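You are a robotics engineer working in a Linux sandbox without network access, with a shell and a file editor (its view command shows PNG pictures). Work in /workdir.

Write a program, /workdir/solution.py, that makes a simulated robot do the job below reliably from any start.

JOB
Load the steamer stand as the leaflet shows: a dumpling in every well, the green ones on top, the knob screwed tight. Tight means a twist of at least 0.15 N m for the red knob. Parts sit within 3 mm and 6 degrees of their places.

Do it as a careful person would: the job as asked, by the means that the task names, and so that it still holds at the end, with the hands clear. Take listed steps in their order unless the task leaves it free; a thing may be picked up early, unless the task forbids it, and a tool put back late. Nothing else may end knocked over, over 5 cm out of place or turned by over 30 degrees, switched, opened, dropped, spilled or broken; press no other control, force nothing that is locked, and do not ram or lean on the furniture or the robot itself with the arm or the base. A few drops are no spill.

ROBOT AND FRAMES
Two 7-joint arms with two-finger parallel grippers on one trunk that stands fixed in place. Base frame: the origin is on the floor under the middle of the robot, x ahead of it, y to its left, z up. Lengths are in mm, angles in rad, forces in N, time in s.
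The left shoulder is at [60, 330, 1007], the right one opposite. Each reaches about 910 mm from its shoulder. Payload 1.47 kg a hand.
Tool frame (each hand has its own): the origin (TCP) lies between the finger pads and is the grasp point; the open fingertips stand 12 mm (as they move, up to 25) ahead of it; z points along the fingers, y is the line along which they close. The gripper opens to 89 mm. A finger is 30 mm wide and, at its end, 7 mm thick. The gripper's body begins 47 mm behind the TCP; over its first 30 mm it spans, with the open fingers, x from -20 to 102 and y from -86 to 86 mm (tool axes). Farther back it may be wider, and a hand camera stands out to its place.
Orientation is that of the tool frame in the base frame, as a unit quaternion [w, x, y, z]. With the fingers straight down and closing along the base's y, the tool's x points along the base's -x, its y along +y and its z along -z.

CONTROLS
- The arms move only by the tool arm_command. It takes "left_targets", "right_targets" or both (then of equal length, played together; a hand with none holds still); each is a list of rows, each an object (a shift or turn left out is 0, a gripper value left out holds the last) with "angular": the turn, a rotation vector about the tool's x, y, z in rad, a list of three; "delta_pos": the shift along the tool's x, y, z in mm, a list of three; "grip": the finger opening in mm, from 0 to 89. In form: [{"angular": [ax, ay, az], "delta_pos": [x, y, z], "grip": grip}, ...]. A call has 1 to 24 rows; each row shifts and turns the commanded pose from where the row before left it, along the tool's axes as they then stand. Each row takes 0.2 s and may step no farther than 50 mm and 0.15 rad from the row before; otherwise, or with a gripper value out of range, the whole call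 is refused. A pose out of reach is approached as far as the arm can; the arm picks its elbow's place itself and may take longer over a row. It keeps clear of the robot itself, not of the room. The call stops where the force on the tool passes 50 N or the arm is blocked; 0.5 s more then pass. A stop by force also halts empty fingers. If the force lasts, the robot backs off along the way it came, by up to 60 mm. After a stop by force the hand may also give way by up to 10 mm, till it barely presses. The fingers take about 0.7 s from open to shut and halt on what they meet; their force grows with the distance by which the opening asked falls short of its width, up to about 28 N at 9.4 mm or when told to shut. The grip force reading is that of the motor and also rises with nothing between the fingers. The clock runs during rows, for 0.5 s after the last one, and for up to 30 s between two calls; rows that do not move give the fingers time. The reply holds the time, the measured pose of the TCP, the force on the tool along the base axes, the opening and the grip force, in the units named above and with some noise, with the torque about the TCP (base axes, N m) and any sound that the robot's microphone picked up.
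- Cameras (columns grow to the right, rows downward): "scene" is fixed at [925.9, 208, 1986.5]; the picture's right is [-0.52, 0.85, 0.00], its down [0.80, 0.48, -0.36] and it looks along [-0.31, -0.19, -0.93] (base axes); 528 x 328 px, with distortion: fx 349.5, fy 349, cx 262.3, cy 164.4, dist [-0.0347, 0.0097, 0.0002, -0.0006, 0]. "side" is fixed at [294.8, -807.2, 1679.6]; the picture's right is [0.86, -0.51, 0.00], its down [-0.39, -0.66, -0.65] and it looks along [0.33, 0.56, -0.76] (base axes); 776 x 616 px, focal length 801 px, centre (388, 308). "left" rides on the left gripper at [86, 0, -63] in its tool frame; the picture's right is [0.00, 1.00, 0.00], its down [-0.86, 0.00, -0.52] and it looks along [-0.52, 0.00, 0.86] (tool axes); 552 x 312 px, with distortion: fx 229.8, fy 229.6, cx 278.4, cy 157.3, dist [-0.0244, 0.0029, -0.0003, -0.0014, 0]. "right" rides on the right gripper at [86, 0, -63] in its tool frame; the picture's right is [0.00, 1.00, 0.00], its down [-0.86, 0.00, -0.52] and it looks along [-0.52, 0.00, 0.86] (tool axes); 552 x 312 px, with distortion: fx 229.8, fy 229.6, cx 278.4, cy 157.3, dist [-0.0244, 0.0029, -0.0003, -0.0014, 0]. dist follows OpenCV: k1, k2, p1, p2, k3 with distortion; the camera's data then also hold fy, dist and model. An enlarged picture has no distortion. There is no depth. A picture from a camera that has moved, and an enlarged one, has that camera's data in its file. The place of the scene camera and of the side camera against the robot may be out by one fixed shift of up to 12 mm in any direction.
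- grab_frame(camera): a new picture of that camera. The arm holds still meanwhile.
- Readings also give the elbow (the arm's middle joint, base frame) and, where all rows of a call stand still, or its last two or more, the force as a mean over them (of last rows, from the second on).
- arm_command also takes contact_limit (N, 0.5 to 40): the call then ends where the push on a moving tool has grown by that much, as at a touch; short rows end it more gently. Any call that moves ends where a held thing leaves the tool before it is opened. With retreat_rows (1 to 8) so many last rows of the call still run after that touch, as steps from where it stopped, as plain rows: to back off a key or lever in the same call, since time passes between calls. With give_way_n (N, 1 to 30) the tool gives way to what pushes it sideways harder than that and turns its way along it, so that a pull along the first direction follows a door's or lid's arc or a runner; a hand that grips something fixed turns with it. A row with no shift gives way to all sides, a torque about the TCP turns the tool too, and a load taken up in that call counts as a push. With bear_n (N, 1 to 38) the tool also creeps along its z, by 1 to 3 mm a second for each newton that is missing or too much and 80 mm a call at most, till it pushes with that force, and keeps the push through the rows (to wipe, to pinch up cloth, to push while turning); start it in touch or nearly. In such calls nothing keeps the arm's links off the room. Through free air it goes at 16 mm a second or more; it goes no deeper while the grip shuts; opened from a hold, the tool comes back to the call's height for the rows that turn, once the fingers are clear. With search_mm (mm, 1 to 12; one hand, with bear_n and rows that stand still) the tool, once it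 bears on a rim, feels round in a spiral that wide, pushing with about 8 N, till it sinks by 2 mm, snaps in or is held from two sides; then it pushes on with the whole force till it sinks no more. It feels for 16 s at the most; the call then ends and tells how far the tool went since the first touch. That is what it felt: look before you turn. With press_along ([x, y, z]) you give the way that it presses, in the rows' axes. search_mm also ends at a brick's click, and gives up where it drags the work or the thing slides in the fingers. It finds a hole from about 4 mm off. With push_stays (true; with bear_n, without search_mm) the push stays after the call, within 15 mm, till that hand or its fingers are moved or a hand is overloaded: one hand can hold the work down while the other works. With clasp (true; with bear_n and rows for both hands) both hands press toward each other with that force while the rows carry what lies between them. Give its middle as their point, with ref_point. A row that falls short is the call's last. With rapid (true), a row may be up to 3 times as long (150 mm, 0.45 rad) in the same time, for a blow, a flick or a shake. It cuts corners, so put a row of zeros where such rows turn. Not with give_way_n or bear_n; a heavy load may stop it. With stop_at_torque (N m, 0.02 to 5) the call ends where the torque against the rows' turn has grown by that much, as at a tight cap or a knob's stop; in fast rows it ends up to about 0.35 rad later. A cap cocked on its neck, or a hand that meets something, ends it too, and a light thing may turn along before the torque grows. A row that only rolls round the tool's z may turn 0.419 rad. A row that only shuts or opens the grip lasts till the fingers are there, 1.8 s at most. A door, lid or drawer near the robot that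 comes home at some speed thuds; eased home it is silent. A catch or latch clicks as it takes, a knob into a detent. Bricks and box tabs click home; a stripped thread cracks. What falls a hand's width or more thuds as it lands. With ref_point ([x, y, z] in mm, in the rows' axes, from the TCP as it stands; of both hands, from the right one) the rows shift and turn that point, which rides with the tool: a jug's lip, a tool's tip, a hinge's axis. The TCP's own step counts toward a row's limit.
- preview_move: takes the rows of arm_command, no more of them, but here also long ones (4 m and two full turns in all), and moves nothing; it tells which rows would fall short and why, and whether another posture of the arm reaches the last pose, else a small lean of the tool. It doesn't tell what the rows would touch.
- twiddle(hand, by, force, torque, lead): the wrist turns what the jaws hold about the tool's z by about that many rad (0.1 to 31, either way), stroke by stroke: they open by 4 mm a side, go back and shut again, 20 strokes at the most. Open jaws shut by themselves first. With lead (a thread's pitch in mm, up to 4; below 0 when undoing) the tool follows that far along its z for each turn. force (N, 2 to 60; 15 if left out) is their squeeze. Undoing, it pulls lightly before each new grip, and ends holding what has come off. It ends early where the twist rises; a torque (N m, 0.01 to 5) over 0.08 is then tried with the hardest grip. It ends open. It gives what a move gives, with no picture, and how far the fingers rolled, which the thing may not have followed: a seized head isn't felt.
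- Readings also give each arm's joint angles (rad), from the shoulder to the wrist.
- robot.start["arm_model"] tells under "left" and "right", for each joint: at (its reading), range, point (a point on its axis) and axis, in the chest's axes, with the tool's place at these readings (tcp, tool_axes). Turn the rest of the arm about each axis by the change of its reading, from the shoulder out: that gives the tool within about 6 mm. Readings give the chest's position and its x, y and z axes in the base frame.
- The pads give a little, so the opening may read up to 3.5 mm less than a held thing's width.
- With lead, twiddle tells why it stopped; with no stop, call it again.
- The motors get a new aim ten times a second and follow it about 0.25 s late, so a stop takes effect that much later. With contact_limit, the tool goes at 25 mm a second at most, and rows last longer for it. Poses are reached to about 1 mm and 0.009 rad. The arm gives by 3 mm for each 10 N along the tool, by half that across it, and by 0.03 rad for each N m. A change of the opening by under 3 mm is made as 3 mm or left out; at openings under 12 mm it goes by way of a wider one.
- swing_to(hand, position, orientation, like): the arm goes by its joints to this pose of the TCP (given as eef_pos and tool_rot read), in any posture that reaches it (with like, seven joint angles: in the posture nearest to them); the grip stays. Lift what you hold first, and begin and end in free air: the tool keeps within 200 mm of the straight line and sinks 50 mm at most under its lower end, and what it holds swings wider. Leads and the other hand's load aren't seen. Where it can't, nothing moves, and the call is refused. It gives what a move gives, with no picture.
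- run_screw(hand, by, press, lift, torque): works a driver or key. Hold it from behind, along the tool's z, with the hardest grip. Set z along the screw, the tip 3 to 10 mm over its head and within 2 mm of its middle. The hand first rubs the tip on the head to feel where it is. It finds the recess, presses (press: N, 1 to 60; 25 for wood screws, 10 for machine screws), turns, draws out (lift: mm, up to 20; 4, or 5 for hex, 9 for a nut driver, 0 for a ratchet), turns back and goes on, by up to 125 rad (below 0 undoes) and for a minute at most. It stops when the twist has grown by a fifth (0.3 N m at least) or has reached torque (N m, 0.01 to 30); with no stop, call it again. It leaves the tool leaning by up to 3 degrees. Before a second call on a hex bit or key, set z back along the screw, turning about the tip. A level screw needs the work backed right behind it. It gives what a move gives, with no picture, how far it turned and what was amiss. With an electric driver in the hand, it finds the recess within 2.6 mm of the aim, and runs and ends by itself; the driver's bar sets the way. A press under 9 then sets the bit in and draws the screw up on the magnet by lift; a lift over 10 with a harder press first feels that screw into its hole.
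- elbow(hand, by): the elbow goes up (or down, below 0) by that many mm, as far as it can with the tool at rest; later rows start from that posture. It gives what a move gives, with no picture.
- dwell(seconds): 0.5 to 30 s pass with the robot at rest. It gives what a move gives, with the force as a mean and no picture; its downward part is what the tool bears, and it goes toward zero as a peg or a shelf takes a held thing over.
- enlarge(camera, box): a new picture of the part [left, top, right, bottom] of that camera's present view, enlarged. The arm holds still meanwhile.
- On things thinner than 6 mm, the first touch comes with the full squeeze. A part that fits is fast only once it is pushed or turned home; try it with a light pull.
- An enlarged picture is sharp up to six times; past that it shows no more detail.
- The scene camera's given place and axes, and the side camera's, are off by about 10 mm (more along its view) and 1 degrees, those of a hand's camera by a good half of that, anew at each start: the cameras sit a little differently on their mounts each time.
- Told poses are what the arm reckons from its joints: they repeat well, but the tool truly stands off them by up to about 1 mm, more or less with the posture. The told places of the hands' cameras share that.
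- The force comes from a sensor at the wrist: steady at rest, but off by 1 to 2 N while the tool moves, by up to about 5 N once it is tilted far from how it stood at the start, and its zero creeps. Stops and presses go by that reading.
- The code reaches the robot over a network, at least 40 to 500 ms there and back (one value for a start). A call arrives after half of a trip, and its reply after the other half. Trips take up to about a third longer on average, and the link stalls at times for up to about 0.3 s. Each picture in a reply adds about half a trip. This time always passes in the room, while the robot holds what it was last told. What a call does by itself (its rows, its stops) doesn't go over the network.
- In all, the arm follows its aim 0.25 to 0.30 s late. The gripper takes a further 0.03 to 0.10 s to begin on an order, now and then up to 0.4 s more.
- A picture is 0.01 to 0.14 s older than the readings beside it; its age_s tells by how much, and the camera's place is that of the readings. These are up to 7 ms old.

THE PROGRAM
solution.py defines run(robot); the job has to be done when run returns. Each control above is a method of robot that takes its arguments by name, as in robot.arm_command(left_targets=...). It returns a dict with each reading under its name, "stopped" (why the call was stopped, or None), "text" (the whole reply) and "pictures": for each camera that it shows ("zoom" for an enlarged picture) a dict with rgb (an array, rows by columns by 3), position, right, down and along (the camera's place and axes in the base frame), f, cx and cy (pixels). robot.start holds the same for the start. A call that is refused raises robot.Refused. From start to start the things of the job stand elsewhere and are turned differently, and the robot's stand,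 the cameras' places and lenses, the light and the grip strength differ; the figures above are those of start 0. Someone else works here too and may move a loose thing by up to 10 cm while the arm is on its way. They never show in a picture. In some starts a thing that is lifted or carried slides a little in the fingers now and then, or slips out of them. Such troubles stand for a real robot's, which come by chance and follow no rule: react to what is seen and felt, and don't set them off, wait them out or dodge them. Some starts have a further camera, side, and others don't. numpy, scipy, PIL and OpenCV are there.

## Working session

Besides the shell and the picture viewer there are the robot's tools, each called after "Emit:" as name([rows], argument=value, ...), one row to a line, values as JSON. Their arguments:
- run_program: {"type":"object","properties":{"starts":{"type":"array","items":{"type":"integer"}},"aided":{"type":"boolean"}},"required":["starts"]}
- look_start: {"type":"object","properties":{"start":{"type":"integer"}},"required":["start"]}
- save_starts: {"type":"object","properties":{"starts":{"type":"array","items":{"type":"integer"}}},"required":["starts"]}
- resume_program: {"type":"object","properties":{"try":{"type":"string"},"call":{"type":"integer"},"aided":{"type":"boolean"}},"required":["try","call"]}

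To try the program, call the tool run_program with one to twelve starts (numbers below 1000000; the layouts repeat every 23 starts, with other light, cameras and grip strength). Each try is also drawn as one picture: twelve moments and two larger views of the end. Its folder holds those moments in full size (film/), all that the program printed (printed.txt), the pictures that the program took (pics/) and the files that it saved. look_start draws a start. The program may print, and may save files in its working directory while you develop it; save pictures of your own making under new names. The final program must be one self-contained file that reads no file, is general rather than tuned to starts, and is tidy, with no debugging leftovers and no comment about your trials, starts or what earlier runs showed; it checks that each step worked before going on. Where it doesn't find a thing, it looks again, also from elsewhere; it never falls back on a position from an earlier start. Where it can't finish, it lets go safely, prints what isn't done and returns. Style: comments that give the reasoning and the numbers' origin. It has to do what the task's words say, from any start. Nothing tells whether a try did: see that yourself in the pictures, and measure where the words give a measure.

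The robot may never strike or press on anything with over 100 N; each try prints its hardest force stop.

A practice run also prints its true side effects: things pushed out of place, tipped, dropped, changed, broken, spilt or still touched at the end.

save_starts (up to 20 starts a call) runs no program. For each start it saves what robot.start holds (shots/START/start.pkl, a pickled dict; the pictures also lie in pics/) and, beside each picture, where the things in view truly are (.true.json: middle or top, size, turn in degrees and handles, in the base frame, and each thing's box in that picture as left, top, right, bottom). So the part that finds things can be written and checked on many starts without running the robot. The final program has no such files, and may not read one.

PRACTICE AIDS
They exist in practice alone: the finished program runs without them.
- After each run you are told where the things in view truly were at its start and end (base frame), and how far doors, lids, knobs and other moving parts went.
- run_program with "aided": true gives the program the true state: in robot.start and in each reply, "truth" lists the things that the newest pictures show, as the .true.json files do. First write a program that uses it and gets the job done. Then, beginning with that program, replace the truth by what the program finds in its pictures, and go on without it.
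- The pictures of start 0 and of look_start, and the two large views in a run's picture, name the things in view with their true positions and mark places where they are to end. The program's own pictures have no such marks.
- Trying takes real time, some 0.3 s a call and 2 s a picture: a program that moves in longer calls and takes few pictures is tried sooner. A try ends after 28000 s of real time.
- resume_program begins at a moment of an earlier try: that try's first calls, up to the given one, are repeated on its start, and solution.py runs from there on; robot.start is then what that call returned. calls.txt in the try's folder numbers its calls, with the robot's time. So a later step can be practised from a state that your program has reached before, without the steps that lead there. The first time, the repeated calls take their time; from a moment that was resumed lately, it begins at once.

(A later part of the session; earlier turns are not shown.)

```bash
cd /workdir && cat src/g_job.py | tail -n +421
```

```text
        self.let_go(arm)

    def let_go(self, arm):
        arm.grip(GRIPS[arm.held.kind].opening)
        arm.held = None
        self.withdraw(arm)

    def set_aside(self, plan):
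        arm, goal = plan.arm, plan.goal
        self.travel(arm, self.aim(arm, goal, plan.R)[0] + 50 * UP, plan.R)
        self.view_held(arm)
        self.lower(arm, goal, plan.R)
        # It settles as it likes, so it is looked at again.  A plate's goal has the frame of the grasp.
        self.loose.append(Thing(goal.kind, goal.centre, goal.frame @ turn(UP, 45), match=1.0,
                                sure=goal.kind is PLATE, moves=plan.thing.moves + 1))

    def fill_well(self, plan):
        arm, goal = plan.arm, plan.goal
        self.travel(arm, self.aim(arm, goal, plan.R)[0] + BACK * UP, plan.R)
        self.view_held(arm)
        view = self.snap(arm, self.tier.centre, PLATE.radius)
        plate = fit_vents([view], self.tier, (4, 4, 0.3, 0.3, 3), 8)
        if plate.match < 4:        # the rod may hide the last free well
            plate = fit_outline([view], self.tier, (4, 4, 0.3, 0.3), (6, 4, 2), 1.2)
        well = min(plate.place(WELLS), key=lambda well: apart(well, goal.centre))
        dbg('  well', well, (well - goal.centre)[:2], plate.match); LOG.append(('fit', 'well', [view.n], pack(plate)))  #DBG
        if plate.match < 0.35:
            raise Lost("the well is not where it was")
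        self.lower(arm, replace(goal, centre=np.r_[well[:2], goal.centre[2]]), plan.R)
        goal = standing(goal.kind, well, well[2])
        view = self.snap(arm, goal.centre, 32)
        fit = fit_part(view, goal, 4)
        dbg('  placed', fit.centre - goal.centre, round(fit.match, 2), off(fit)); LOG.append(('fit', 'placed', [view.n], pack(fit)))  #DBG
        if fit.match < 0.5 or apart(fit.centre, goal.centre) > 2.8:
            self.loose.append(replace(goal, match=1.0))
            raise Trouble(f"the {goal.kind.name} may not sit in the middle of its well")
        self.load.append(replace(fit, frame=np.eye(3)))

    def view_rod(self, arm, R):
        """Find the rod's tip with the hand in its working orientation, so that the arm's errors cancel."""
        tip = np.r_[self.stand.centre[:2], ROD_TOP]
        rim = self.tier or self.stand
        # 18 degrees off the tool's axis, the camera sees past the fingers and what they hold.
        p = tip - R @ [37, 0, 88]
        back = unit(R[:, 0] * [1, 1, 0])      # a hand that leans far has to draw back to see the foot too
        while arm.camera.sight(rim.centre, p, R)[1][1] < 15:
            p = p + 10 * back
        self.travel(arm, arm.tucked(p, R), R)
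        view = self.snap(arm, rim.centre, rim.kind.radius + 15)
        fit = fit_outline([view], rim, (10, 10, 0.3, 0.3), (12, 8, 4, 2), 1.2)
        dbg('  rim', fit.centre - rim.centre, round(fit.match, 2), off(fit)); LOG.append(('fit', 'rim', [view.n], pack(fit)))  #DBG
        if fit.match < 0.25:
            raise Lost("the stand is not where it was")
        guess = standing(ROD, fit.centre, ROD_TOP - ROD.height)
        if np.linalg.norm(arm.p - (p := arm.tucked(np.r_[fit.centre[:2], ROD_TOP] - R @ [37, 0, 88], R))) > 8:
            self.travel(arm, p, R)
        view = arm.camera.shoot_at(guess.centre, 22)
        # Short searches from many places: a long one would be drawn to a spacer's stronger edge.
        fit = max((fit_outline([view], guess.carried(shift, np.eye(3)), (2, 2, 0.2, 0.2), (1.2, 0.8), 0.4)
                   for shift in (np.zeros(3), *ring(1.5, 6), *ring(3, 12))), key=lambda fit: fit.match)
        dbg('  rod', fit.centre - guess.centre, round(fit.match, 2), fit.centre); LOG.append(('fit', 'rod', [view.n], pack(fit)))  #DBG
        self.shift_stand((fit if fit.match > 0.6 else guess).centre)       # a held plate may hide the tip

    def thread(self, plan):
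        """Put the held part over the rod's tip and lead it down."""
        arm, kind = plan.arm, plan.goal.kind
        self.view_rod(arm, plan.R)
        self.view_held(arm)
        goal = replace(plan.goal, centre=np.r_[self.stand.centre[:2], plan.goal.centre[2]])
        p, R = self.aim(arm, goal, plan.R)
        touch = p + UP * (ROD_TOP - goal.bottom())          # the tool's place where the part meets the tip
        self.travel(arm, touch + UP * (10 if kind is KNOB else 15), R)
        arm.way_out = arm.p
        if kind is KNOB:
            self.enter(arm, touch)
            return self.screw(arm, plan.R)
        try:
            miss = self.enter(arm, touch)
            arm.way_out = arm.way_out + miss
            if arm.creep(p + miss + 8 * UP, step=5, limit=6):
                arm.creep(p + miss + UP, step=2)
        except Slipped:
            dbg('  slipped at the rod')  #DBG
            pass      # it may well have slid down the rod by itself
        dbg('  down', arm.at - p, arm.force)  #DBG
        arm.grip(GRIPS[kind].opening)
        arm.held = None
        self.load.append(self.seat(kind))
        arm.line(arm.p + UP * min(BACK, arm.way_out[2] - arm.p[2]), step=20, rest=2)
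        self.check_seat(arm)

    def enter(self, arm, touch):
        """Feel for the rod's tip, in widening rings if need be.  Returns how far aside it was."""
        for miss in [np.zeros(3), *ring(1.8, 4), *ring(3.2, 6, 30)]:
            arm.line(touch + miss + 5 * UP, step=10, rest=1)
            arm.settle()
            entered = arm.creep(touch + miss - 11 * UP, step=1.3)
            if arm.held.kind is KNOB:                   # its thread begins 5 mm up its bore
                entered = arm.at[2] < touch[2] - 3
            elif entered and arm.held.kind is PLATE:      # a plate gives way in the fingers rather than be felt
                held = arm.held
                self.view_held(arm)
                entered, arm.held = held.centre[2] - arm.held.centre[2] < 4, held
            dbg('  enter', miss[:2], entered, arm.at - touch, arm.force)  #DBG
            if entered:
                return miss
            arm.line(touch + miss + 5 * UP, step=10)
        raise Trouble(f"the {arm.held.kind.name} does not go over the rod")

    def check_seat(self, arm):
        """See that the last part is down on the one before: as the hand leaves it, else from round about."""
        seat = self.load[-1]
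        views = [arm.camera.shoot_at(seat.centre, seat.kind.radius + 18)]
        self.withdraw(arm)
        for again in False, True:
            views = list(islice(self.look_round(seat, (45, 25, 60)), 2)) if again else views
            if seat.kind is PLATE:
                fit = fit_vents(views, seat, (2, 2, 5, 3, 10))
            else:
                fit = fit_outline(views, seat, (0.7, 0.7, 5, 0.3))
            found = fit.match >= (8 if seat.kind is PLATE else 0.5)
            dbg('  seated', fit.centre - seat.centre, round(fit.match, 2), 'tilt', round(tilt_of(fit.axis), 1), 'yaw', round(bearing(fit.frame[:, 0]), 1), off(fit)); LOG.append(('fit', 'seated', [v.n for v in views], pack(fit)))  #DBG
            if found and abs(fit.centre[2] - seat.centre[2]) < 4:      # 3 mm allowed, and 1 for the measurement
                if seat.kind is PLATE:
                    self.load[-1] = standing(PLATE, fit.centre, seat.bottom(), bearing(fit.frame[:, 0]))
                return
        self.load.pop()
        if found:
            raise Failure(f"the {seat.kind.name} is on the rod, but not down in its place")
        raise Lost(f"the {seat.kind.name} is not on the rod")

    def screw(self, arm, R):
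        """Turn the knob till the wrist feels the twist that is asked for."""
        knob = arm.held.carried(arm.at, arm.at_R)
        centred = knob.centre - R[:, 2] * arm.held.centre[2]
        home = centred + UP * (self.seat(KNOB).centre - knob.centre)
        touch = home + 13 * UP; dbg('  knob on', arm.at - touch, arm.force)  #DBG
        arm.held = None
        # If it has slid in the fingers, they take it anew: the wrist has to turn about the rod.
        if apart(centred, arm.at) > -1.5 or np.linalg.norm(R[:, 2] - arm.R[:, 2]) > 0.03:
            arm.grip(GRIPS[KNOB].opening)
            arm.line(centred, R, step=5, rest=1)
            arm.settle()
        for _ in range(6):
            reply = arm.read(self.robot.twiddle(hand=arm.name, by=25, force=15, torque=TWIST, lead=1.25))
            dbg('  twiddle', reply["stopped"], arm.at - touch, arm.gap, [l for l in reply["text"].split('\n') if not l.startswith(('left_', 'right_', 'chest'))])  #DBG
            arm.p, arm.R = arm.at, arm.at_R
            if tight := "rose to the torque asked for" in str(reply["stopped"]):
                break
            if arm.gap < KNOB.radius:
                raise Lost("the knob came off the rod")
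            if arm.creep(home + 3 * UP):        # the open hand keeps up with the sinking knob
                arm.settle()
        self.load.append(self.seat(KNOB))
        self.check_seat(arm)
        if not tight:
            raise Failure("the knob is screwed down, but the wrist has not felt it come tight")

    def attempt(self, kind):
        """One move towards the leaflet's next step: it may only bring the part to a better place."""
        arm = next((arm for arm in self.arms if arm.held), None)
        if arm:
            self.make_way(arm)
            plan = (redirect(self.plan, self.room(), self.final_goals(kind)) if self.plan.final else None) or redirect(
                self.plan, self.room(), self.spare_goals(self.plan.thing, True))
            if plan is None:
                raise Trouble(f"there is no place for the {arm.held.kind.name}")
        elif self.adopt(kind):
            return
        else:
            t0 = time.time()  #DBG
            # With the first plate on, the stand is still low and there is room on the board.
            plan = len(self.load) == 2 and self.forestall() or self.choose(kind)
            dbg(len(self.load) + 1, plan.thing.kind.name, plan.arm.name, plan.thing.centre.round(), 'tilt', round(tilt_of(plan.thing.axis)), 'pitch', plan.hold.pitch, np.round(plan.hold.spot, 1), ('final', round(plan.goal.centre[2], 1), round(tilt_of(plan.goal.axis))) if plan.final else ('aside', plan.goal.centre.round(), round(tilt_of(plan.goal.axis))), 'mark', round(plan.mark, 1), 'clock', plan.arm.clock, 'plan', round(time.time() - t0, 1))  #DBG
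            self.pick(plan)
        if not plan.final:
            self.set_aside(plan)
        elif kind in DUMPLINGS:
            self.fill_well(plan)
        else:
            self.thread(plan)

    def recover(self):
        """Draw the hands back from whatever went wrong, and look again if things may have moved."""
        for arm in self.arms:
            if arm.held is None and arm.way_out is not None:
                arm.grip(max(arm.opening, GRIPS[self.plan.thing.kind].opening))
            self.withdraw(arm)
            if arm.held and not arm.grips():
                arm.held, self.stale = None, True
        if self.stand is None:
            self.get_bearings()
        if self.stale and any(arm.held for arm in self.arms):
            self.seek_stand()
        elif self.stale:
            self.survey()
        self.stale = False

    def seek_stand(self):
        """While one hand is full, the other looks where the stand has got to."""
        arm = next(arm for arm in self.arms if arm.held is None)
        self.make_way(arm)
        self.climb(arm)
        arm.grip(89)
        views = []
        for x, y in (60, 90), (60, -90), (-60, -90), (-60, 90):
            self.overhead(arm, max(self.table.middle[0] + x - 58, 440), self.stand.centre[1] + y)
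            views.append(arm.camera.shoot(CLEAR))
        self.find_stand(views, [thing for thing in self.loose if thing.kind is PLATE])
        self.park(arm)

    def work(self):
        if restore(self): self.stale = False  #DBG
        attempts = [0] * len(LEAFLET)
        while len(self.load) < len(LEAFLET):
            step = len(self.load)
            attempts[step] += 1
            if attempts[step] > 14:
                raise Failure(f"the {LEAFLET[step].name} could not be put on")
            try:
                self.recover()
                dump(self)  #DBG
                self.attempt(LEAFLET[step])
            except (Trouble, self.robot.Refused) as trouble:
                print(f"Step {step + 1}: {trouble}.")
                dbg(f"!!! Step {step + 1}: {trouble}.")  #DBG
                if isinstance(trouble, Lost):
                    self.stale = True
                    attempts[step] += 1

    def put_down(self, arm):
        """Get rid of a part that is still in hand: on a free place, or else where it was taken from."""
        self.withdraw(arm)
        if arm.held:
            plan = redirect(self.plan, self.room(), self.spare_goals(self.plan.thing, True))
            goal, R = (plan.goal, plan.R) if plan else (self.plan.thing, self.plan.pick[1])
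            self.travel(arm, self.aim(arm, goal, R)[0] + 50 * UP, R)
            self.lower(arm, goal, R)

    def wind_up(self):
        """Leave with empty hands, well away from the work."""
        for arm in sorted(self.arms, key=lambda arm: arm.parked) if self.stand else []:
            for step in self.put_down, self.park:
                try:
                    step(arm)
                except (Trouble, self.robot.Refused) as trouble:
                    print(f"While clearing the {arm.name} hand away: {trouble}.")


def pack(t): return t and dict(t.__dict__, kind=t.kind.name)  #DBG
def unpack(d): return d and Thing(**dict(d, kind={k.name: k for k in (*SMALL, PLATE, FOOT, ROD)}[d['kind']]))  #DBG
def dump(j): LOG.append(('state', dict(table=j.table.__dict__, loose=[pack(t) for t in j.loose], load=[pack(t) for t in j.load], stand=pack(j.stand), clock=max(a.clock for a in j.arms), arms=[({k: v for k, v in a.__dict__.items() if k not in ('robot', 'camera', 'held')}, {k: v for k, v in a.camera.__dict__.items() if k not in ('arm', 'lens')}, {k: v for k, v in a.camera.lens.items() if k != 'rgb'}, pack(a.held)) for a in j.arms])))  #DBG
def restore(j, d=None):  #DBG
    d = d or globals().get('RESUME')  #DBG
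    if not d: return False  #DBG
    j.table.__dict__.update(d['table']); j.loose, j.load, j.stand = [unpack(t) for t in d['loose']], [unpack(t) for t in d['load']], unpack(d['stand'])  #DBG
    for a, (A, C, lens, held) in zip(j.arms, d['arms']): a.__dict__.update(A); a.camera.__dict__.update(C); a.camera.lens = lens; a.held = unpack(held)  #DBG
    return True  #DBG
def true(t):  #DBG
    T = next((e[1] for e in LOG[:-5:-1] if e[0] == 'truth'), None)  #DBG
    if not T: return None  #DBG
    b = min(T, key=lambda b: np.linalg.norm((t.centre - b['centre'])[:2]) + .3 * abs(t.centre[2] - b['centre'][2]) + 50 * (b['name'].split()[-1] != t.kind.name.split()[-1]))  #DBG
    return b if np.linalg.norm((t.centre - b['centre'])[:2]) < 25 else None  #DBG
def off(t):  #DBG
    b = true(t)  #DBG
    return f"<{t.centre - b['centre']} {b['tilt']} {b['yaw']}>" if b else ''  #DBG
def run(robot):
    if robot.start['clock'] > 0:  #DBG
        globals()['RESUME'] = pickle.load(open('/workdir/tmp/state.pkl', 'rb')); robot.start = pickle.load(open('/workdir/shots/0/start.pkl', 'rb'))  #DBG
    job = Job(robot)
    try:
        job.work()
        print("The stand is loaded and its knob is tight.")
    except Failure as failure:
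        print(f"Not finished: {failure}.")
        print(f"Still to go on: {', '.join(kind.name for kind in LEAFLET[len(job.load):]) or 'nothing'}.")
    finally:
        job.wind_up()
def run(robot, inner=run):  #DBG
    t0 = time.time()  #DBG
    try: inner(robot)  #DBG
    except Exception: traceback.print_exc(file=__import__('sys').stdout)  #DBG
    pickle.dump(LOG, open('log.pkl', 'wb')); print('real', round(time.time() - t0))  #DBG
```

```bash
cd /workdir && cat src/a_basics.py src/b_arm.py src/f_plan.py
```

```text
"""Load the steamer stand as the leaflet shows and screw its knob tight.

Leaflet: short spacer, plate, 4 wheat dumplings, long spacer, plate, 4 wheat dumplings, long spacer,
plate, 4 green dumplings, short spacer, knob.  The tiers stand well above well.

Everything is found with the two hand cameras.  Lengths are in mm and in the base frame unless a name
or a comment says otherwise.
"""
import math
from contextlib import suppress
from dataclasses import dataclass, replace
from functools import cached_property
from itertools import islice

import cv2
import numpy as np
from scipy import ndimage
from scipy.optimize import least_squares
from scipy.spatial import cKDTree
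from scipy.spatial.transform import Rotation
import pickle, time, traceback  #DBG
np.set_printoptions(precision=2, suppress=True, linewidth=200)  #DBG
LOG = []  #DBG
def dbg(*a, **k):  #DBG
    with open('dbg.txt' if 'solution' in str(globals().get('__file__', 'solution')) and __name__ != 'sol' else '/dev/stdout', 'a') as f: print(*a, **k, file=f)  #DBG

# ----------------------------------------------------------------------------------------------
# Sizes, measured by triangulation in enlarged hand-camera pictures
# ----------------------------------------------------------------------------------------------
CLOTH_Z = 759.0        # the table's top
BOARD_Z = 769.0        # the long wooden board on it
ROD_TOP = BOARD_Z + 169.0      # the stand's rod, threaded at the top
HUB = 7.5              # a plate's thickness at its hub, where it lies between two spacers

UP = np.array([0.0, 0.0, 1.0])
DOWN = np.diag([-1.0, 1.0, -1.0])            # fingers straight down, camera towards -x


class Failure(Exception):
    """The job cannot be carried on."""


class Trouble(Exception):
    """A step went wrong in a way that a fresh look and another attempt may mend."""


class Lost(Trouble):
    """Something is not where it was last seen."""


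class Stuck(Trouble):
    """A joint has come to its end."""


class Halted(Exception):
    """The arm stopped as for a slip, but the part is still in the fingers."""


class Slipped(Lost):
    """A part has left the fingers."""


def turn(axis, degrees):
    """Rotation matrix (or a stack of them) about an axis."""
    return Rotation.from_rotvec(np.multiply.outer(np.radians(degrees), np.asarray(axis, float))).as_matrix()


def unit(v):
    v = np.asarray(v, float)
    return v / np.maximum(np.linalg.norm(v, axis=-1, keepdims=True), 1e-9)


def heading(degrees):
    a = np.radians(degrees)
    return np.stack([np.cos(a), np.sin(a), np.zeros_like(a)], -1)


def bearing(v):
    return np.degrees(np.arctan2(v[..., 1], v[..., 0]))


def wrap(degrees, period=360.0):
    return (degrees + period / 2) % period - period / 2


def tilt_of(axis):
    return np.degrees(np.arccos(np.clip(np.asarray(axis)[..., 2], -1, 1)))


def swing(axis):
    """The shortest rotation that takes the vertical to this axis."""
    axis = np.asarray(axis, float)
    pivot = unit(np.cross(UP, axis) + [1e-7, 0, 0])
    return Rotation.from_rotvec(pivot * np.radians(tilt_of(axis))[..., None]).as_matrix()


def attitude(yaw, pitch=0.0):
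    """Tool orientation.  The camera stands towards yaw + 180; with pitch > 0 its side goes down."""
    return turn(UP, yaw) @ DOWN @ turn((0, -1, 0), pitch)


def apply(R, v):
    """R @ v for stacks of matrices and vectors."""
    return (R @ np.asarray(v, float)[..., None])[..., 0]


def ring(radius, count, start=0.0):
    return radius * heading(start + np.arange(count) * 360.0 / count)


# ----------------------------------------------------------------------------------------------
# The gripper's shape (tool frame) and the arms' motion
# ----------------------------------------------------------------------------------------------
def fingertip(gap):
    """Tool z of the fingertips: they swing on 55 mm links, from 25 at the most to 12 when wide open."""
    return math.sqrt(55.0 ** 2 - (gap / 2 - 9.3) ** 2) - 30.0


def finger_boxes(gap):
    """Both fingers with their links, as rows of x, y and z limits."""
    y, z = gap / 2, fingertip(gap)
    one = [(-16, 16, y, y + 6.5, z - 41, z),           # pad and blade
           (-9, 9, y + 6.5, y + 14, z - 50, z - 8),    # backing
           (-14, 14, y, y + 19, z - 70, z - 39),       # knuckle
           (-8, 8, y, y + 35, -80, z - 50),            # outer link
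           (-8, 8, y, y + 52, -85, z - 60)]
    return np.array(one + [(a, b, -d, -c, e, f) for a, b, c, d, e, f in one], float)


def corners(boxes):
    return np.stack([boxes[..., [i, 2 + j, 4 + k]] for i in (0, 1) for j in (0, 1) for k in (0, 1)], -2)


BODY_BOXES = np.array([(-23, 23, -53, 53, -77, -47), (-31, 31, -53, 53, -110, -77),
                       (-39, 39, -55, 50, -200, -110), (-48, 48, -48, 48, -300, -190),
                       (-57, -33, -19, 19, -125, -82),                                   # counterweight
                       (76, 104, -22, 22, -100, -63), (90, 114, -22, 22, -102, -75),     # camera
                       (38, 80, -9, 9, -132, -95)], float)                               # its bracket


def hand_boxes(gap):
    return np.concatenate([finger_boxes(gap), BODY_BOXES])


class Arm:
    """One arm.  Rows shift the commanded pose, so that pose is tracked here in p and R."""

    # From arm_model: joint 6 lies 247 mm behind the TCP and 76 mm aside, at most 649 mm from the shoulder.
    WRIST_BACK, WRIST_ASIDE, STRETCH = 247.0, 76.0, 649.0

    def __init__(self, robot, name):
        self.robot, self.name = robot, name
        self.side = 1 if name == "left" else -1
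        self.shoulder = np.array(robot.start["chest position"]) + robot.start["arm_model"][name]["point"][0]
        self.read(robot.start)
        self.p, self.R = self.at, self.at_R
        self.rest = np.array([560.0, self.side * 600, 1030])      # above everything, where the other arm never comes
        self.opening = 89.0
        self.held = None       # the part in the fingers, in the tool frame
        self.way_out = None    # while it works among things, the place to which it can safely draw back
        self.camera = Camera(self)

    def read(self, reply):
        get = lambda key: reply[f"{self.name}_{key}"]
        w, x, y, z = get("tool_rot")
        self.at, self.at_R = np.array(get("eef_pos"), float), Rotation.from_quat([x, y, z, w]).as_matrix()
        self.force, self.torque = np.array(get("wrist_force"), float), np.array(get("ft_torque"), float)
        self.gap, self.squeeze = get("finger_gap"), get("grasp_force")
        self.joints, self.elbow = np.array(get("joint angles")), np.array(get("elbow"))
        self.clock = reply["clock"]  #DBG
        if reply.get("truth"): LOG.append(('truth', reply["truth"]))  #DBG
        return reply

    # ---- what the arm can do ----
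    def wrist(self, p, R):
        """Joint 6's place with the arm at its longest, for one pose or a stack of them."""
        z = R[..., 2]
        foot = p - self.WRIST_BACK * z
        to_shoulder = self.shoulder - foot
        return foot + self.WRIST_ASIDE * unit(to_shoulder - (to_shoulder * z).sum(-1, keepdims=True) * z)

    def slack(self, p, R):
        """How much of the arm's length is left over."""
        return self.STRETCH - np.linalg.norm(self.wrist(p, R) - self.shoulder, axis=-1)

    def tucked(self, p, R):
        """These places, drawn in towards the shoulder where they are out of reach."""
        for _ in range(3):
            p = p + unit((self.shoulder - p) * [1, 1, 0]) * np.maximum(3 - self.slack(p, R), 0)[..., None]
        return p

    def clear_of_trunk(self, wrist):
        return (wrist[..., 0] > 230) & (np.linalg.norm(wrist - self.shoulder, axis=-1) > 270)

    def twist(self, p, R):
        """The tool's roll in degrees, 0..360.  Joint 7 ends at 0 and 360, where the camera faces the shoulder."""
        level = np.swapaxes(swing(-R[..., 2]), -1, -2) @ R
        return (bearing(-level[..., 0]) - bearing(p - self.shoulder)) % 360

    def roll_room(self, p, R):
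        """Degrees left before joint 7's end, reckoned both from above and along the tool."""
        to_shoulder = apply(np.swapaxes(R, -1, -2), self.shoulder - p)
        return np.minimum(abs(wrap(self.twist(p, R))), abs(bearing(to_shoulder)))

    def present_twist(self):
        """The commanded twist, on the side of joint 7's end where the joint really is."""
        by_joint = 180 + self.side * math.degrees(self.joints[6])
        return by_joint + wrap(self.twist(self.p, self.R) - by_joint)

    def sweep(self, start, twist, p, R):
        """Poses from start (a pose with this twist) to p, R, rolling the way round that joint 7 allows."""
        p0, R0 = start
        lean0, lean1 = (Rotation.from_matrix(swing(-r[:, 2])).as_rotvec() for r in (R0, R))
        roll = self.twist(p, R) - twist
        count = math.ceil(max(np.linalg.norm(p - p0) / 22, abs(roll) / 4, np.linalg.norm(lean1 - lean0) / 0.07, 1))
        t = np.arange(1, count + 1) / count
        ps = p0 + np.outer(t, p - p0)
        yaws = twist + roll * t + bearing(ps - self.shoulder)
        return ps, Rotation.from_rotvec(lean0 + np.outer(t, lean1 - lean0)).as_matrix() @ attitude(yaws)

    # ---- moving ----
    def send(self, rows, **options):
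        """Play rows, 24 to a call.  True if they ended at a touch that was asked for."""
        for i in range(0, len(rows), 24):
            reply = self.read(self.robot.arm_command(**{self.name + "_targets": rows[i:i + 24]}, **options))
            if reply["stopped"] or "out of reach" in reply["text"]:
                dbg('   !!', self.name, str(reply["stopped"])[:110], [l[:150] for l in reply["text"].split('\n') if 'out of reach' in l], self.at, self.force)  #DBG
                self.p, self.R = self.at, self.at_R
                if "as much as was asked" in str(reply["stopped"]):
                    return True
                if "left the tool" not in str(reply["stopped"]):
                    raise Trouble(reply["stopped"]) if reply["stopped"] else Stuck("a pose was out of reach")
                # Fingers that rebound from their aim set this stop off as well.
                if self.held and not self.grips():
                    self.held = None
                    raise Slipped("a part slipped out of the fingers")
                if any("delta_pos" in row for row in rows):
                    raise Halted
        return False

    def follow(self, ps, Rs, step=49.0, rest=0, grip=None, **options):
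        """Run through these poses in rows of at most `step` mm and 0.149 rad, then `rest` still rows."""
        ps, Rs = np.array([self.p, *ps]), Rotation.from_matrix([self.R, *Rs])
        turns = (Rs[:-1].inv() * Rs[1:]).as_rotvec()
        cost = np.maximum(np.linalg.norm(np.diff(ps, axis=0), axis=1) / step, np.linalg.norm(turns, axis=1) / 0.149)
        along = np.r_[0, np.cumsum(cost + 1e-9)]
        rows = []
        for t in np.linspace(0, along[-1], math.ceil(along[-1]) + 1)[1:]:
            i = min(np.searchsorted(along, t), len(cost)) - 1
            part = (t - along[i]) / (along[i + 1] - along[i])
            p, R = ps[i] + part * (ps[i + 1] - ps[i]), (Rs[i] * Rotation.from_rotvec(part * turns[i])).as_matrix()
            rows.append({"delta_pos": (self.R.T @ (p - self.p)).tolist(),
                         "angular": Rotation.from_matrix(self.R.T @ R).as_rotvec().tolist()})
            self.p, self.R = p, R
        if grip is not None:
            rows[0]["grip"] = self.opening = float(grip)
        try:
            return self.send(rows + [{}] * rest, **options)
        except Halted:       # go on from the stretch on which the hand stands
            away = np.linalg.norm(ps - self.p, axis=1)
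            i = 1 + np.argmin(away[:-1] + away[1:] - np.linalg.norm(np.diff(ps, axis=0), axis=1))
            return self.follow(ps[i:], Rs[i:].as_matrix(), step, rest, **options)

    def line(self, p, R=None, **options):
        return self.follow([p], [self.R if R is None else R], **options)

    def settle(self):
        """In some postures the arm stays 3 or 4 mm short of its aim.  Its readings show that, so make it up."""
        dbg('   settle', self.at - self.p, end=' ')  #DBG
        for _ in range(2):
            if np.linalg.norm(self.at - self.p) > 0.7:
                aim, self.p = self.p, self.at
                self.line(aim, rest=1)
                dbg(self.at - self.p, end=' ')  #DBG
        dbg()  #DBG

    def creep(self, p, step=2.5, limit=3.5):
        """Feel the way to p; False if something is in the way.  The moving sensor errs by up to 2 N,
        so a touch counts only if it comes again at the same place."""
        way, touched = unit(p - self.p), None
        while self.line(p, step=step, contact_limit=limit):
            if touched is not None and (self.at - touched) @ way < 2:
                return False
            touched = self.at
            self.line(touched - 3 * way)
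        return True

    def fly(self, p, R):
        """Straight to a pose, or as near to it as the arm reaches; for heights where nothing stands."""
        ps, Rs = self.sweep((self.p, self.R), self.present_twist(), self.tucked(p, R), R)
        self.follow(self.tucked(ps, Rs), Rs, rest=2)
        self.lift_elbow()

    def lift_elbow(self):
        """The elbow drifts sideways as the hand moves about, which in time winds joint 1 up to its end."""
        if 0.4 < abs(self.joints[2]) < 2.7:
            self.read(self.robot.elbow(hand=self.name, by=150))

    @property
    def parked(self):
        return np.linalg.norm(self.p - self.rest) < 5

    @property
    def flipped(self):
        """Whether the shoulder or the wrist has turned over, or a joint is near the end of its range."""
        return abs(self.joints[[0, 2, 4]]).max() > 1.9 or self.joints[5] < 0 or abs(self.joints[6]) > 3

    def retire(self):
        """From a safe height to the resting place, and into the posture that arm_model gives for it."""
        try:
            if not self.parked:
                self.fly(self.rest, attitude(180))
        except Stuck:      # a swing may sink by 50 mm and turn the hand over
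            with suppress(Stuck):
                self.line(self.tucked(np.r_[self.p[:2], 1120], self.R))
        if abs(self.joints[2]) > 0.4 or self.flipped or not self.parked:
            self.read(self.robot.swing_to(hand=self.name, position=self.rest.tolist(), orientation=[0, 1, 0, 0],
                                          like=[-0.5, 0.27, 0, 1.53, 0, 1.34, -0.5]))
            self.p, self.R = self.at, self.at_R

    def grip(self, opening):
        self.opening = float(opening)
        self.send([{"grip": self.opening}])

    def see_held(self):
        """How the part sits in the fingers now (it may have slid, and a plate droops); None if it isn't seen."""
        kind, guess = self.held.kind, self.held.carried(self.at, self.at_R)
        if kind is PLATE:
            view = self.camera.shoot([0, 60, 300, 312] if self.held.centre[1] < 0 else [252, 60, 552, 312])
< truncated 31 characters >ew], guess, (5, 3, 8, 8, 8), 16)
            found = fit.match >= 8
        else:
            view = self.camera.shoot_at(guess.centre, max(kind.radius, kind.height / 2) + 10)
            squash = 1 - self.gap / (2 * kind.radius) if kind in DUMPLINGS else 0
            guess.frame = (np.eye(3) - squash * np.outer(self.at_R[:, 1], self.at_R[:, 1])) @ guess.frame
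            fit = fit_outline([view], guess, (3, 0.4, 3, 6), axes=self.at_R)
            fit.frame = swing(unit(fit.axis))
            found = fit.match > 0.4
        held = fit.seen_from(self.at, self.at_R)
        dbg('  held', held.centre, 'moved', held.centre - self.held.centre, 'turn', np.degrees(np.cross(self.held.axis, held.axis)), round(fit.match, 2), self.gap, off(fit)); LOG.append(('fit', 'held', [view.n], pack(fit), true(fit)))  #DBG
        return held if found else None

    def grips(self):
        """Whether the fingers, once at rest, are closed on the part that they should hold."""
        for _ in range(8):       # on a soft thing they may bounce for a few seconds
            gap, squeeze = self.gap, self.squeeze
            self.read(self.robot.dwell(seconds=0.5))
            if abs(self.gap - gap) < 0.5 and abs(self.squeeze - squeeze) < 1:
                break
        if abs(self.gap - GRIPS[self.held.kind].width) > 4:
            return False
        # Empty fingers read up to 0.5 N, and at times a dumpling reads no more.
        return squeeze + self.squeeze > 2 or self.see_held() is not None

    def boxes(self, gap):
        """The hand at this gap, with what it holds."""
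        if self.held is None:
            return hand_boxes(gap)
        shell = self.held.place(self.held.kind.shell)
        return np.vstack([hand_boxes(gap), np.c_[shell.min(0), shell.max(0)].ravel()])


# ----------------------------------------------------------------------------------------------
# Choosing how to hold a part and how to get there
# ----------------------------------------------------------------------------------------------
@dataclass
class Grip:
    top: float          # height above the part's foot up to which its sides are parallel enough to hold
    bites: tuple        # how far below that the fingertips may reach
    waist: float        # the height at which it is widest
    width: float        # the gap that reads while it is held
    closed: float       # the opening to ask for
    opening: float      # the opening that passes it


# A dumpling dents from 7 N on; an opening of 34 mm squeezes it with about 2 N.
GRIPS = {**dict.fromkeys(DUMPLINGS, Grip(16, (8, 6), 12.5, 34.8, 34, 46)),
         SHORT: Grip(22, (12, 9, 6), 11, 19, 0, 28), LONG: Grip(38, (15, 10, 6), 19, 19, 0, 28),
         KNOB: Grip(28.5, (12, 8), 23, 30.5, 0, 40), PLATE: Grip(17, (12,), 17, 6, 0, 14)}
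ROOMY = 6.0        # clearance beyond which more is no better: three times the error of eye and arm together
CLEARANCES = (4, 2, 0.5, -1.5)      # what is settled for, in turn; the hand's model is 1.5 mm oversize
BACK = 70.0        # how far short of its goal the hand halts to look


@dataclass(eq=False)
class Hold:
    """A way to hold a part: the fingers close across its axis and lean by `pitch` against it."""
    pitch: float
    height: float       # where the fingertips cross the axis, above the part's centre
    spot: tuple         # that place in the tool frame
    cost: float

    def poses(self, centres, frames):
        R = frames @ attitude(0, self.pitch)
        return centres + self.height * frames[..., 2] - R @ self.spot, R


def holds_for(kind):
    """The holds worth trying, the plainest and firmest first."""
    grip = GRIPS[kind]
    tip = fingertip(grip.width)
    if kind is PLATE:       # by the rim, on either side of the hand
        return [Hold(0, grip.top - grip.bites[0] - kind.height / 2, (0, side * 72, tip), 0) for side in (1, -1)]
    holds = []
    for pitch in (0, 10, -10, 20, -20, 28, -28, 34, -36, 40, -44, -52, -60):
        for bite in grip.bites:
            for x in (0, 5, -5, 10, -10):
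                # The pad touches along the axis, from the fingertip to the part's top or the pad's side.
                length = min(bite, (14 - x * np.sign(pitch)) / max(abs(math.sin(math.radians(pitch))), 0.01))
                if length >= 5:
                    cost = abs(pitch) / 25 + (x / 10) ** 2 + 2 * (1 - length / grip.bites[0])
                    holds.append(Hold(pitch, grip.top - bite - kind.height / 2, (x, 0, tip), cost))
    if kind is KNOB:        # far up the fingers, for a rod at the end of the arm's reach
        holds += [Hold(0, grip.top - bite - kind.height / 2, (0, 0, tip), bite / 40) for bite in (18, 24)]
    # A part that has fallen over can also be taken round its waist, from any side, to be turned.
    for pitch in (side * angle for angle in (50, 60, 71, 90, 105, 120, 135, 159, 180) for side in (1, -1)):
        for depth, x in (7, 0), (4, 0), (5, 7), (5, -7):
            holds.append(Hold(pitch, grip.waist - kind.height / 2, (x, 0, tip - depth), 2.5 + (7 - depth) / 4 + abs(x) / 14))
            if kind in SPACERS and x * pitch > 0 and abs(pitch) < 140:      # or by one end, if the other is hemmed in
                holds.append(Hold(pitch, kind.height / 2 - 5, (x, 0, tip - depth), 4))
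    return sorted(holds, key=lambda hold: hold.cost)


HOLDS = {kind: holds_for(kind) for kind in GRIPS}


def within(columns, low, high):
    return ((columns > low) & (columns < high)).all(-2)


class Room:
    """Answers how much room an arm has in given poses."""

    def __init__(self, table, things):
        self.table = table
        self.points = np.concatenate([table.furniture, table.rim] + [t.place(t.kind.shell) for t in things])
        self.columns = np.ascontiguousarray(self.points.T, np.float32)

    def clearance(self, arm, ps, Rs, boxes, enough=ROOMY):
        """For each pose, the least distance from these boxes to anything, up to `enough`."""
        tips = ps[:, None] + corners(boxes).reshape(-1, 3) @ np.swapaxes(Rs, 1, 2)
        # Heights are known better than outlines, so the table may come 3 mm closer.
        least = np.minimum((tips[..., 2] - self.table.floor(tips, 3)).min(1) + 3, enough)
        low, high = (boxes[:, k::2].T[..., None].astype(np.float32) for k in (0, 1))
        for start in range(0, len(ps), 24):
            part = slice(start, start + 24)
            span = tips[part].reshape(-1, 3).T[..., None]
            points = self.columns[:, within(self.columns, span.min(1) - enough, span.max(1) + enough)]
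            local = np.swapaxes(Rs[part], 1, 2).astype(np.float32) @ (points - ps[part, :, None].astype(np.float32))
            pose, index = np.nonzero(within(local, low.min(1) - enough, high.max(1) + enough))
            local = np.ascontiguousarray(local[pose, :, index].T)[:, None]
            out = np.maximum(low - local, local - high)
            distance = np.sqrt(np.square(np.maximum(out, 0)).sum(0)) + np.minimum(out.max(0), 0)
            np.minimum.at(least, start + pose, distance.min(0))
        # The wrist and the forearm that rises from it, as two balls.
        wrist = arm.wrist(ps, Rs)
        for centre in wrist, wrist + 110 * unit(unit((arm.shoulder - wrist) * [1, 1, 0]) + 0.6 * UP):
            least = np.minimum(least, self.tall.query(centre, distance_upper_bound=100)[0] - 68)
        return least

    @cached_property
    def tall(self):
        return cKDTree(self.points[self.points[:, 2] > BOARD_Z + 50])

    def hidden(self, thing, eye):
        """The share of a thing that other things hide from an eye."""
        sight = unit(thing.centre - eye)
        offsets = self.points - thing.centre
        offsets = offsets[(offsets @ sight < -5) & (self.points[:, 2] > BOARD_Z)]
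        across = (offsets - np.outer(offsets @ sight, sight)) @ swing(sight)[:, :2]
        cells = np.floor(across[np.linalg.norm(across, axis=1) < 22] / 8)
        return min(len(np.unique(cells, axis=0)) / 24, 1)

    def rate(self, arm, ps, Rs, gap, ways, length, least):
        """Marks for working poses that are reached by a straight move of this length; -inf if unfit."""
        slack = np.minimum(arm.slack(ps, Rs), arm.slack(ps - length * ways, Rs))
        roll, wrist = arm.roll_room(ps, Rs), arm.wrist(ps, Rs)
        fit = (slack > 4) & (roll > 25) & (Rs[:, 2, 2] < -0.4) & arm.clear_of_trunk(wrist)
        room = np.full(len(ps), ROOMY)
        for back in np.r_[0, np.arange(12, length, 24), length]:
            if fit.any():
                room[fit] = np.minimum(room[fit], self.clearance(arm, (ps - back * ways)[fit], Rs[fit], hand_boxes(gap)))
                fit &= room >= least
        return np.where(fit, room - ROOMY + np.minimum(slack / 40 - 1, 0) + np.minimum(roll / 70 - 1, 0), -np.inf)

    def route(self, arm, p, R, boxes):
        """Three legs to a pose (up, across and down), as low as leaves 12 mm of room on the way."""
        ends = self.clearance(arm, np.array([arm.p, p]), np.array([arm.R, R]), boxes, 12)
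        best = (-np.inf, None)
        for level in np.arange(max(arm.p[2], p[2]), 1130, 25):
            for lean in 0, 1:      # straight up and down, or else along the fingers
                over = [q + (level - q[2]) * (r[:, 2] / r[2, 2] if lean else UP) for q, r in ((arm.p, arm.R), (p, R))]
                over = [arm.tucked(q, r) for q, r in zip(over, (arm.R, R))]
                ps, Rs = arm.sweep((over[0], arm.R), arm.present_twist(), over[1], R)
                legs = [(np.linspace(arm.p, over[0], 8), np.array([arm.R] * 8)), (arm.tucked(ps, Rs), Rs),
                        (np.linspace(over[1], p, 8), np.array([R] * 8))]
                # Close by either end, the room that is there has to do.
                gone = [np.linalg.norm(ps - q, axis=1) for q in (arm.p, p)]
                needs = [min(ends[0], 5) - 1, np.minimum(np.minimum(*(e - 1 + d / 4 for e, d in zip(ends, gone))), 12),
                         min(ends[1], 5) - 1]
                spare = min((self.clearance(arm, *leg, boxes, 12) - need).min() for leg, need in zip(legs, needs))
                if spare >= 0:
                    return legs
                best = max(best, (spare, legs), key=lambda pair: pair[0])
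        if best[0] < -8:
            raise Trouble("no free way for the hand")
        return best[1]

    def kept_low(self, arm, legs, boxes):
        """These legs, no higher anywhere than they need be: what falls from high up rolls off the table.

        They stay 50 mm over the board, above any loose part that may have been moved unseen."""
        ps, Rs = (np.concatenate(column) for column in zip(*legs))
        hanging = -(Rs[:, 2] @ corners(boxes).reshape(-1, 3).T).min(1)
        limit = np.maximum(min(ps[0, 2], ps[-1, 2]), BOARD_Z + 50 + hanging)
        need = 12 + arm.held.kind.radius / 4        # the part may have slid or drooped
        z, free = ps[:, 2].copy(), np.pad(np.ones(len(ps) - 2, bool), 1)
        while (free := free & (z > limit)).any():
            lower = np.maximum(z - 15, limit)
            free[free] = self.clearance(arm, np.c_[ps[:, :2], lower][free], Rs[free], boxes, need) >= need
            z[free] = lower[free]
        # One climb and one descent, two poses early and late since rows cut corners.
        z = np.minimum(np.maximum.accumulate(z), np.maximum.accumulate(z[::-1])[::-1])
        ps[:, 2] = np.minimum(ps[:, 2], ndimage.maximum_filter1d(z, 5))
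        ends = np.cumsum([len(leg[0]) for leg in legs[:-1]])
        return list(zip(np.split(ps, ends), np.split(Rs, ends)))


class Goals:
    """Poses in which a part may be let go: every place with every frame.  The hand comes down by `rise`."""

    def __init__(self, kind, places, frames, rise, final):
        rows = [(place + UP * lift, frame, cost + more) for place, cost in places for frame, lift, more in frames]
        self.centres, self.frames, self.costs = map(np.array, zip(*rows))
        self.kind, self.rise, self.final = kind, rise, final

    def rate(self, arm, hold, room, least):
        ps, Rs = hold.poses(self.centres, self.frames)
        ways = np.tile(-UP, (len(ps), 1))
        return ps, Rs, room.rate(arm, ps, Rs, GRIPS[self.kind].opening, ways, self.rise, least) - self.costs


@dataclass(eq=False)
class Plan:
    arm: Arm
    thing: Thing
    hold: Hold
    pick: tuple         # the tool's pose at the part
    way: np.ndarray     # the direction in which it gets there
    goal: Thing         # the part as it is to be let go
    R: np.ndarray       # the tool's orientation there
    final: bool         # whether that is on the stand
    mark: float


def plan_move(arm, thing, room, goals, least, rng):
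    """The best way for an arm to take a part to one of the goals with `least` mm of room, or None."""
    grasps = thing.frame @ turn(UP, np.arange(45, 360, 90) if thing.kind is PLATE else np.arange(0, 360, 15))
    if thing.kind is not PLATE and tilt_of(thing.axis) > 10:       # so that some grasps close exactly level
        grasps = turn(UP, bearing(thing.axis)) @ turn((0, 1, 0), tilt_of(thing.axis)) @ turn(UP, np.arange(0, 360, 15))
    if thing.kind in SPACERS:                                       # either end may go up
        grasps = np.concatenate([grasps, grasps @ turn((1, 0, 0), 180)])
    best = None
    for hold in HOLDS[thing.kind]:
        if best and best.mark > -hold.cost - goals.costs.min() - 0.4:
            break
        if goals.final and thing.kind is KNOB and (hold.pitch or hold.spot[0]):     # it has to turn about the tool's z
            continue
        ps, Rs = hold.poses(thing.centre, grasps)
        ways = np.concatenate([np.tile(-UP, (len(ps), 1)), Rs[:, :, 2]])
        ps, Rs = np.concatenate([ps, ps]), np.concatenate([Rs, Rs])
        picks = room.rate(arm, ps, Rs, GRIPS[thing.kind].opening, ways, BACK, least)
        picks += (0.1 + thing.misses) * (rng.random(len(ps)) - 1) - 0.2 * (1 + ways[:, 2] > 0.01)
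        if picks.max() == -np.inf or best and best.mark > picks.max() - hold.cost - goals.costs.min():
            continue
        qs, Qs, places = goals.rate(arm, hold, room, max(least, 2))
        # Among equals, the pair with the least turn of the wrist between them.
        marks = picks[:, None] + places - abs(arm.twist(ps, Rs)[:, None] - arm.twist(qs, Qs)) / 600 - hold.cost
        i, j = np.unravel_index(marks.argmax(), marks.shape)
        if marks[i, j] > (best.mark if best else -np.inf):
            goal = Thing(thing.kind, goals.centres[j], goals.frames[j])
            best = Plan(arm, thing, hold, (ps[i], Rs[i]), ways[i], goal, Qs[j], goals.final, marks[i, j])
    return best


def redirect(plan, room, goals):
    """The plan with another goal for the part in the hand, or None."""
    _, Qs, marks = goals.rate(plan.arm, plan.hold, room, 2)
    j = marks.argmax()
    goal = Thing(goals.kind, goals.centres[j], goals.frames[j])
    return replace(plan, goal=goal, R=Qs[j], final=goals.final) if marks[j] > -np.inf else None
```

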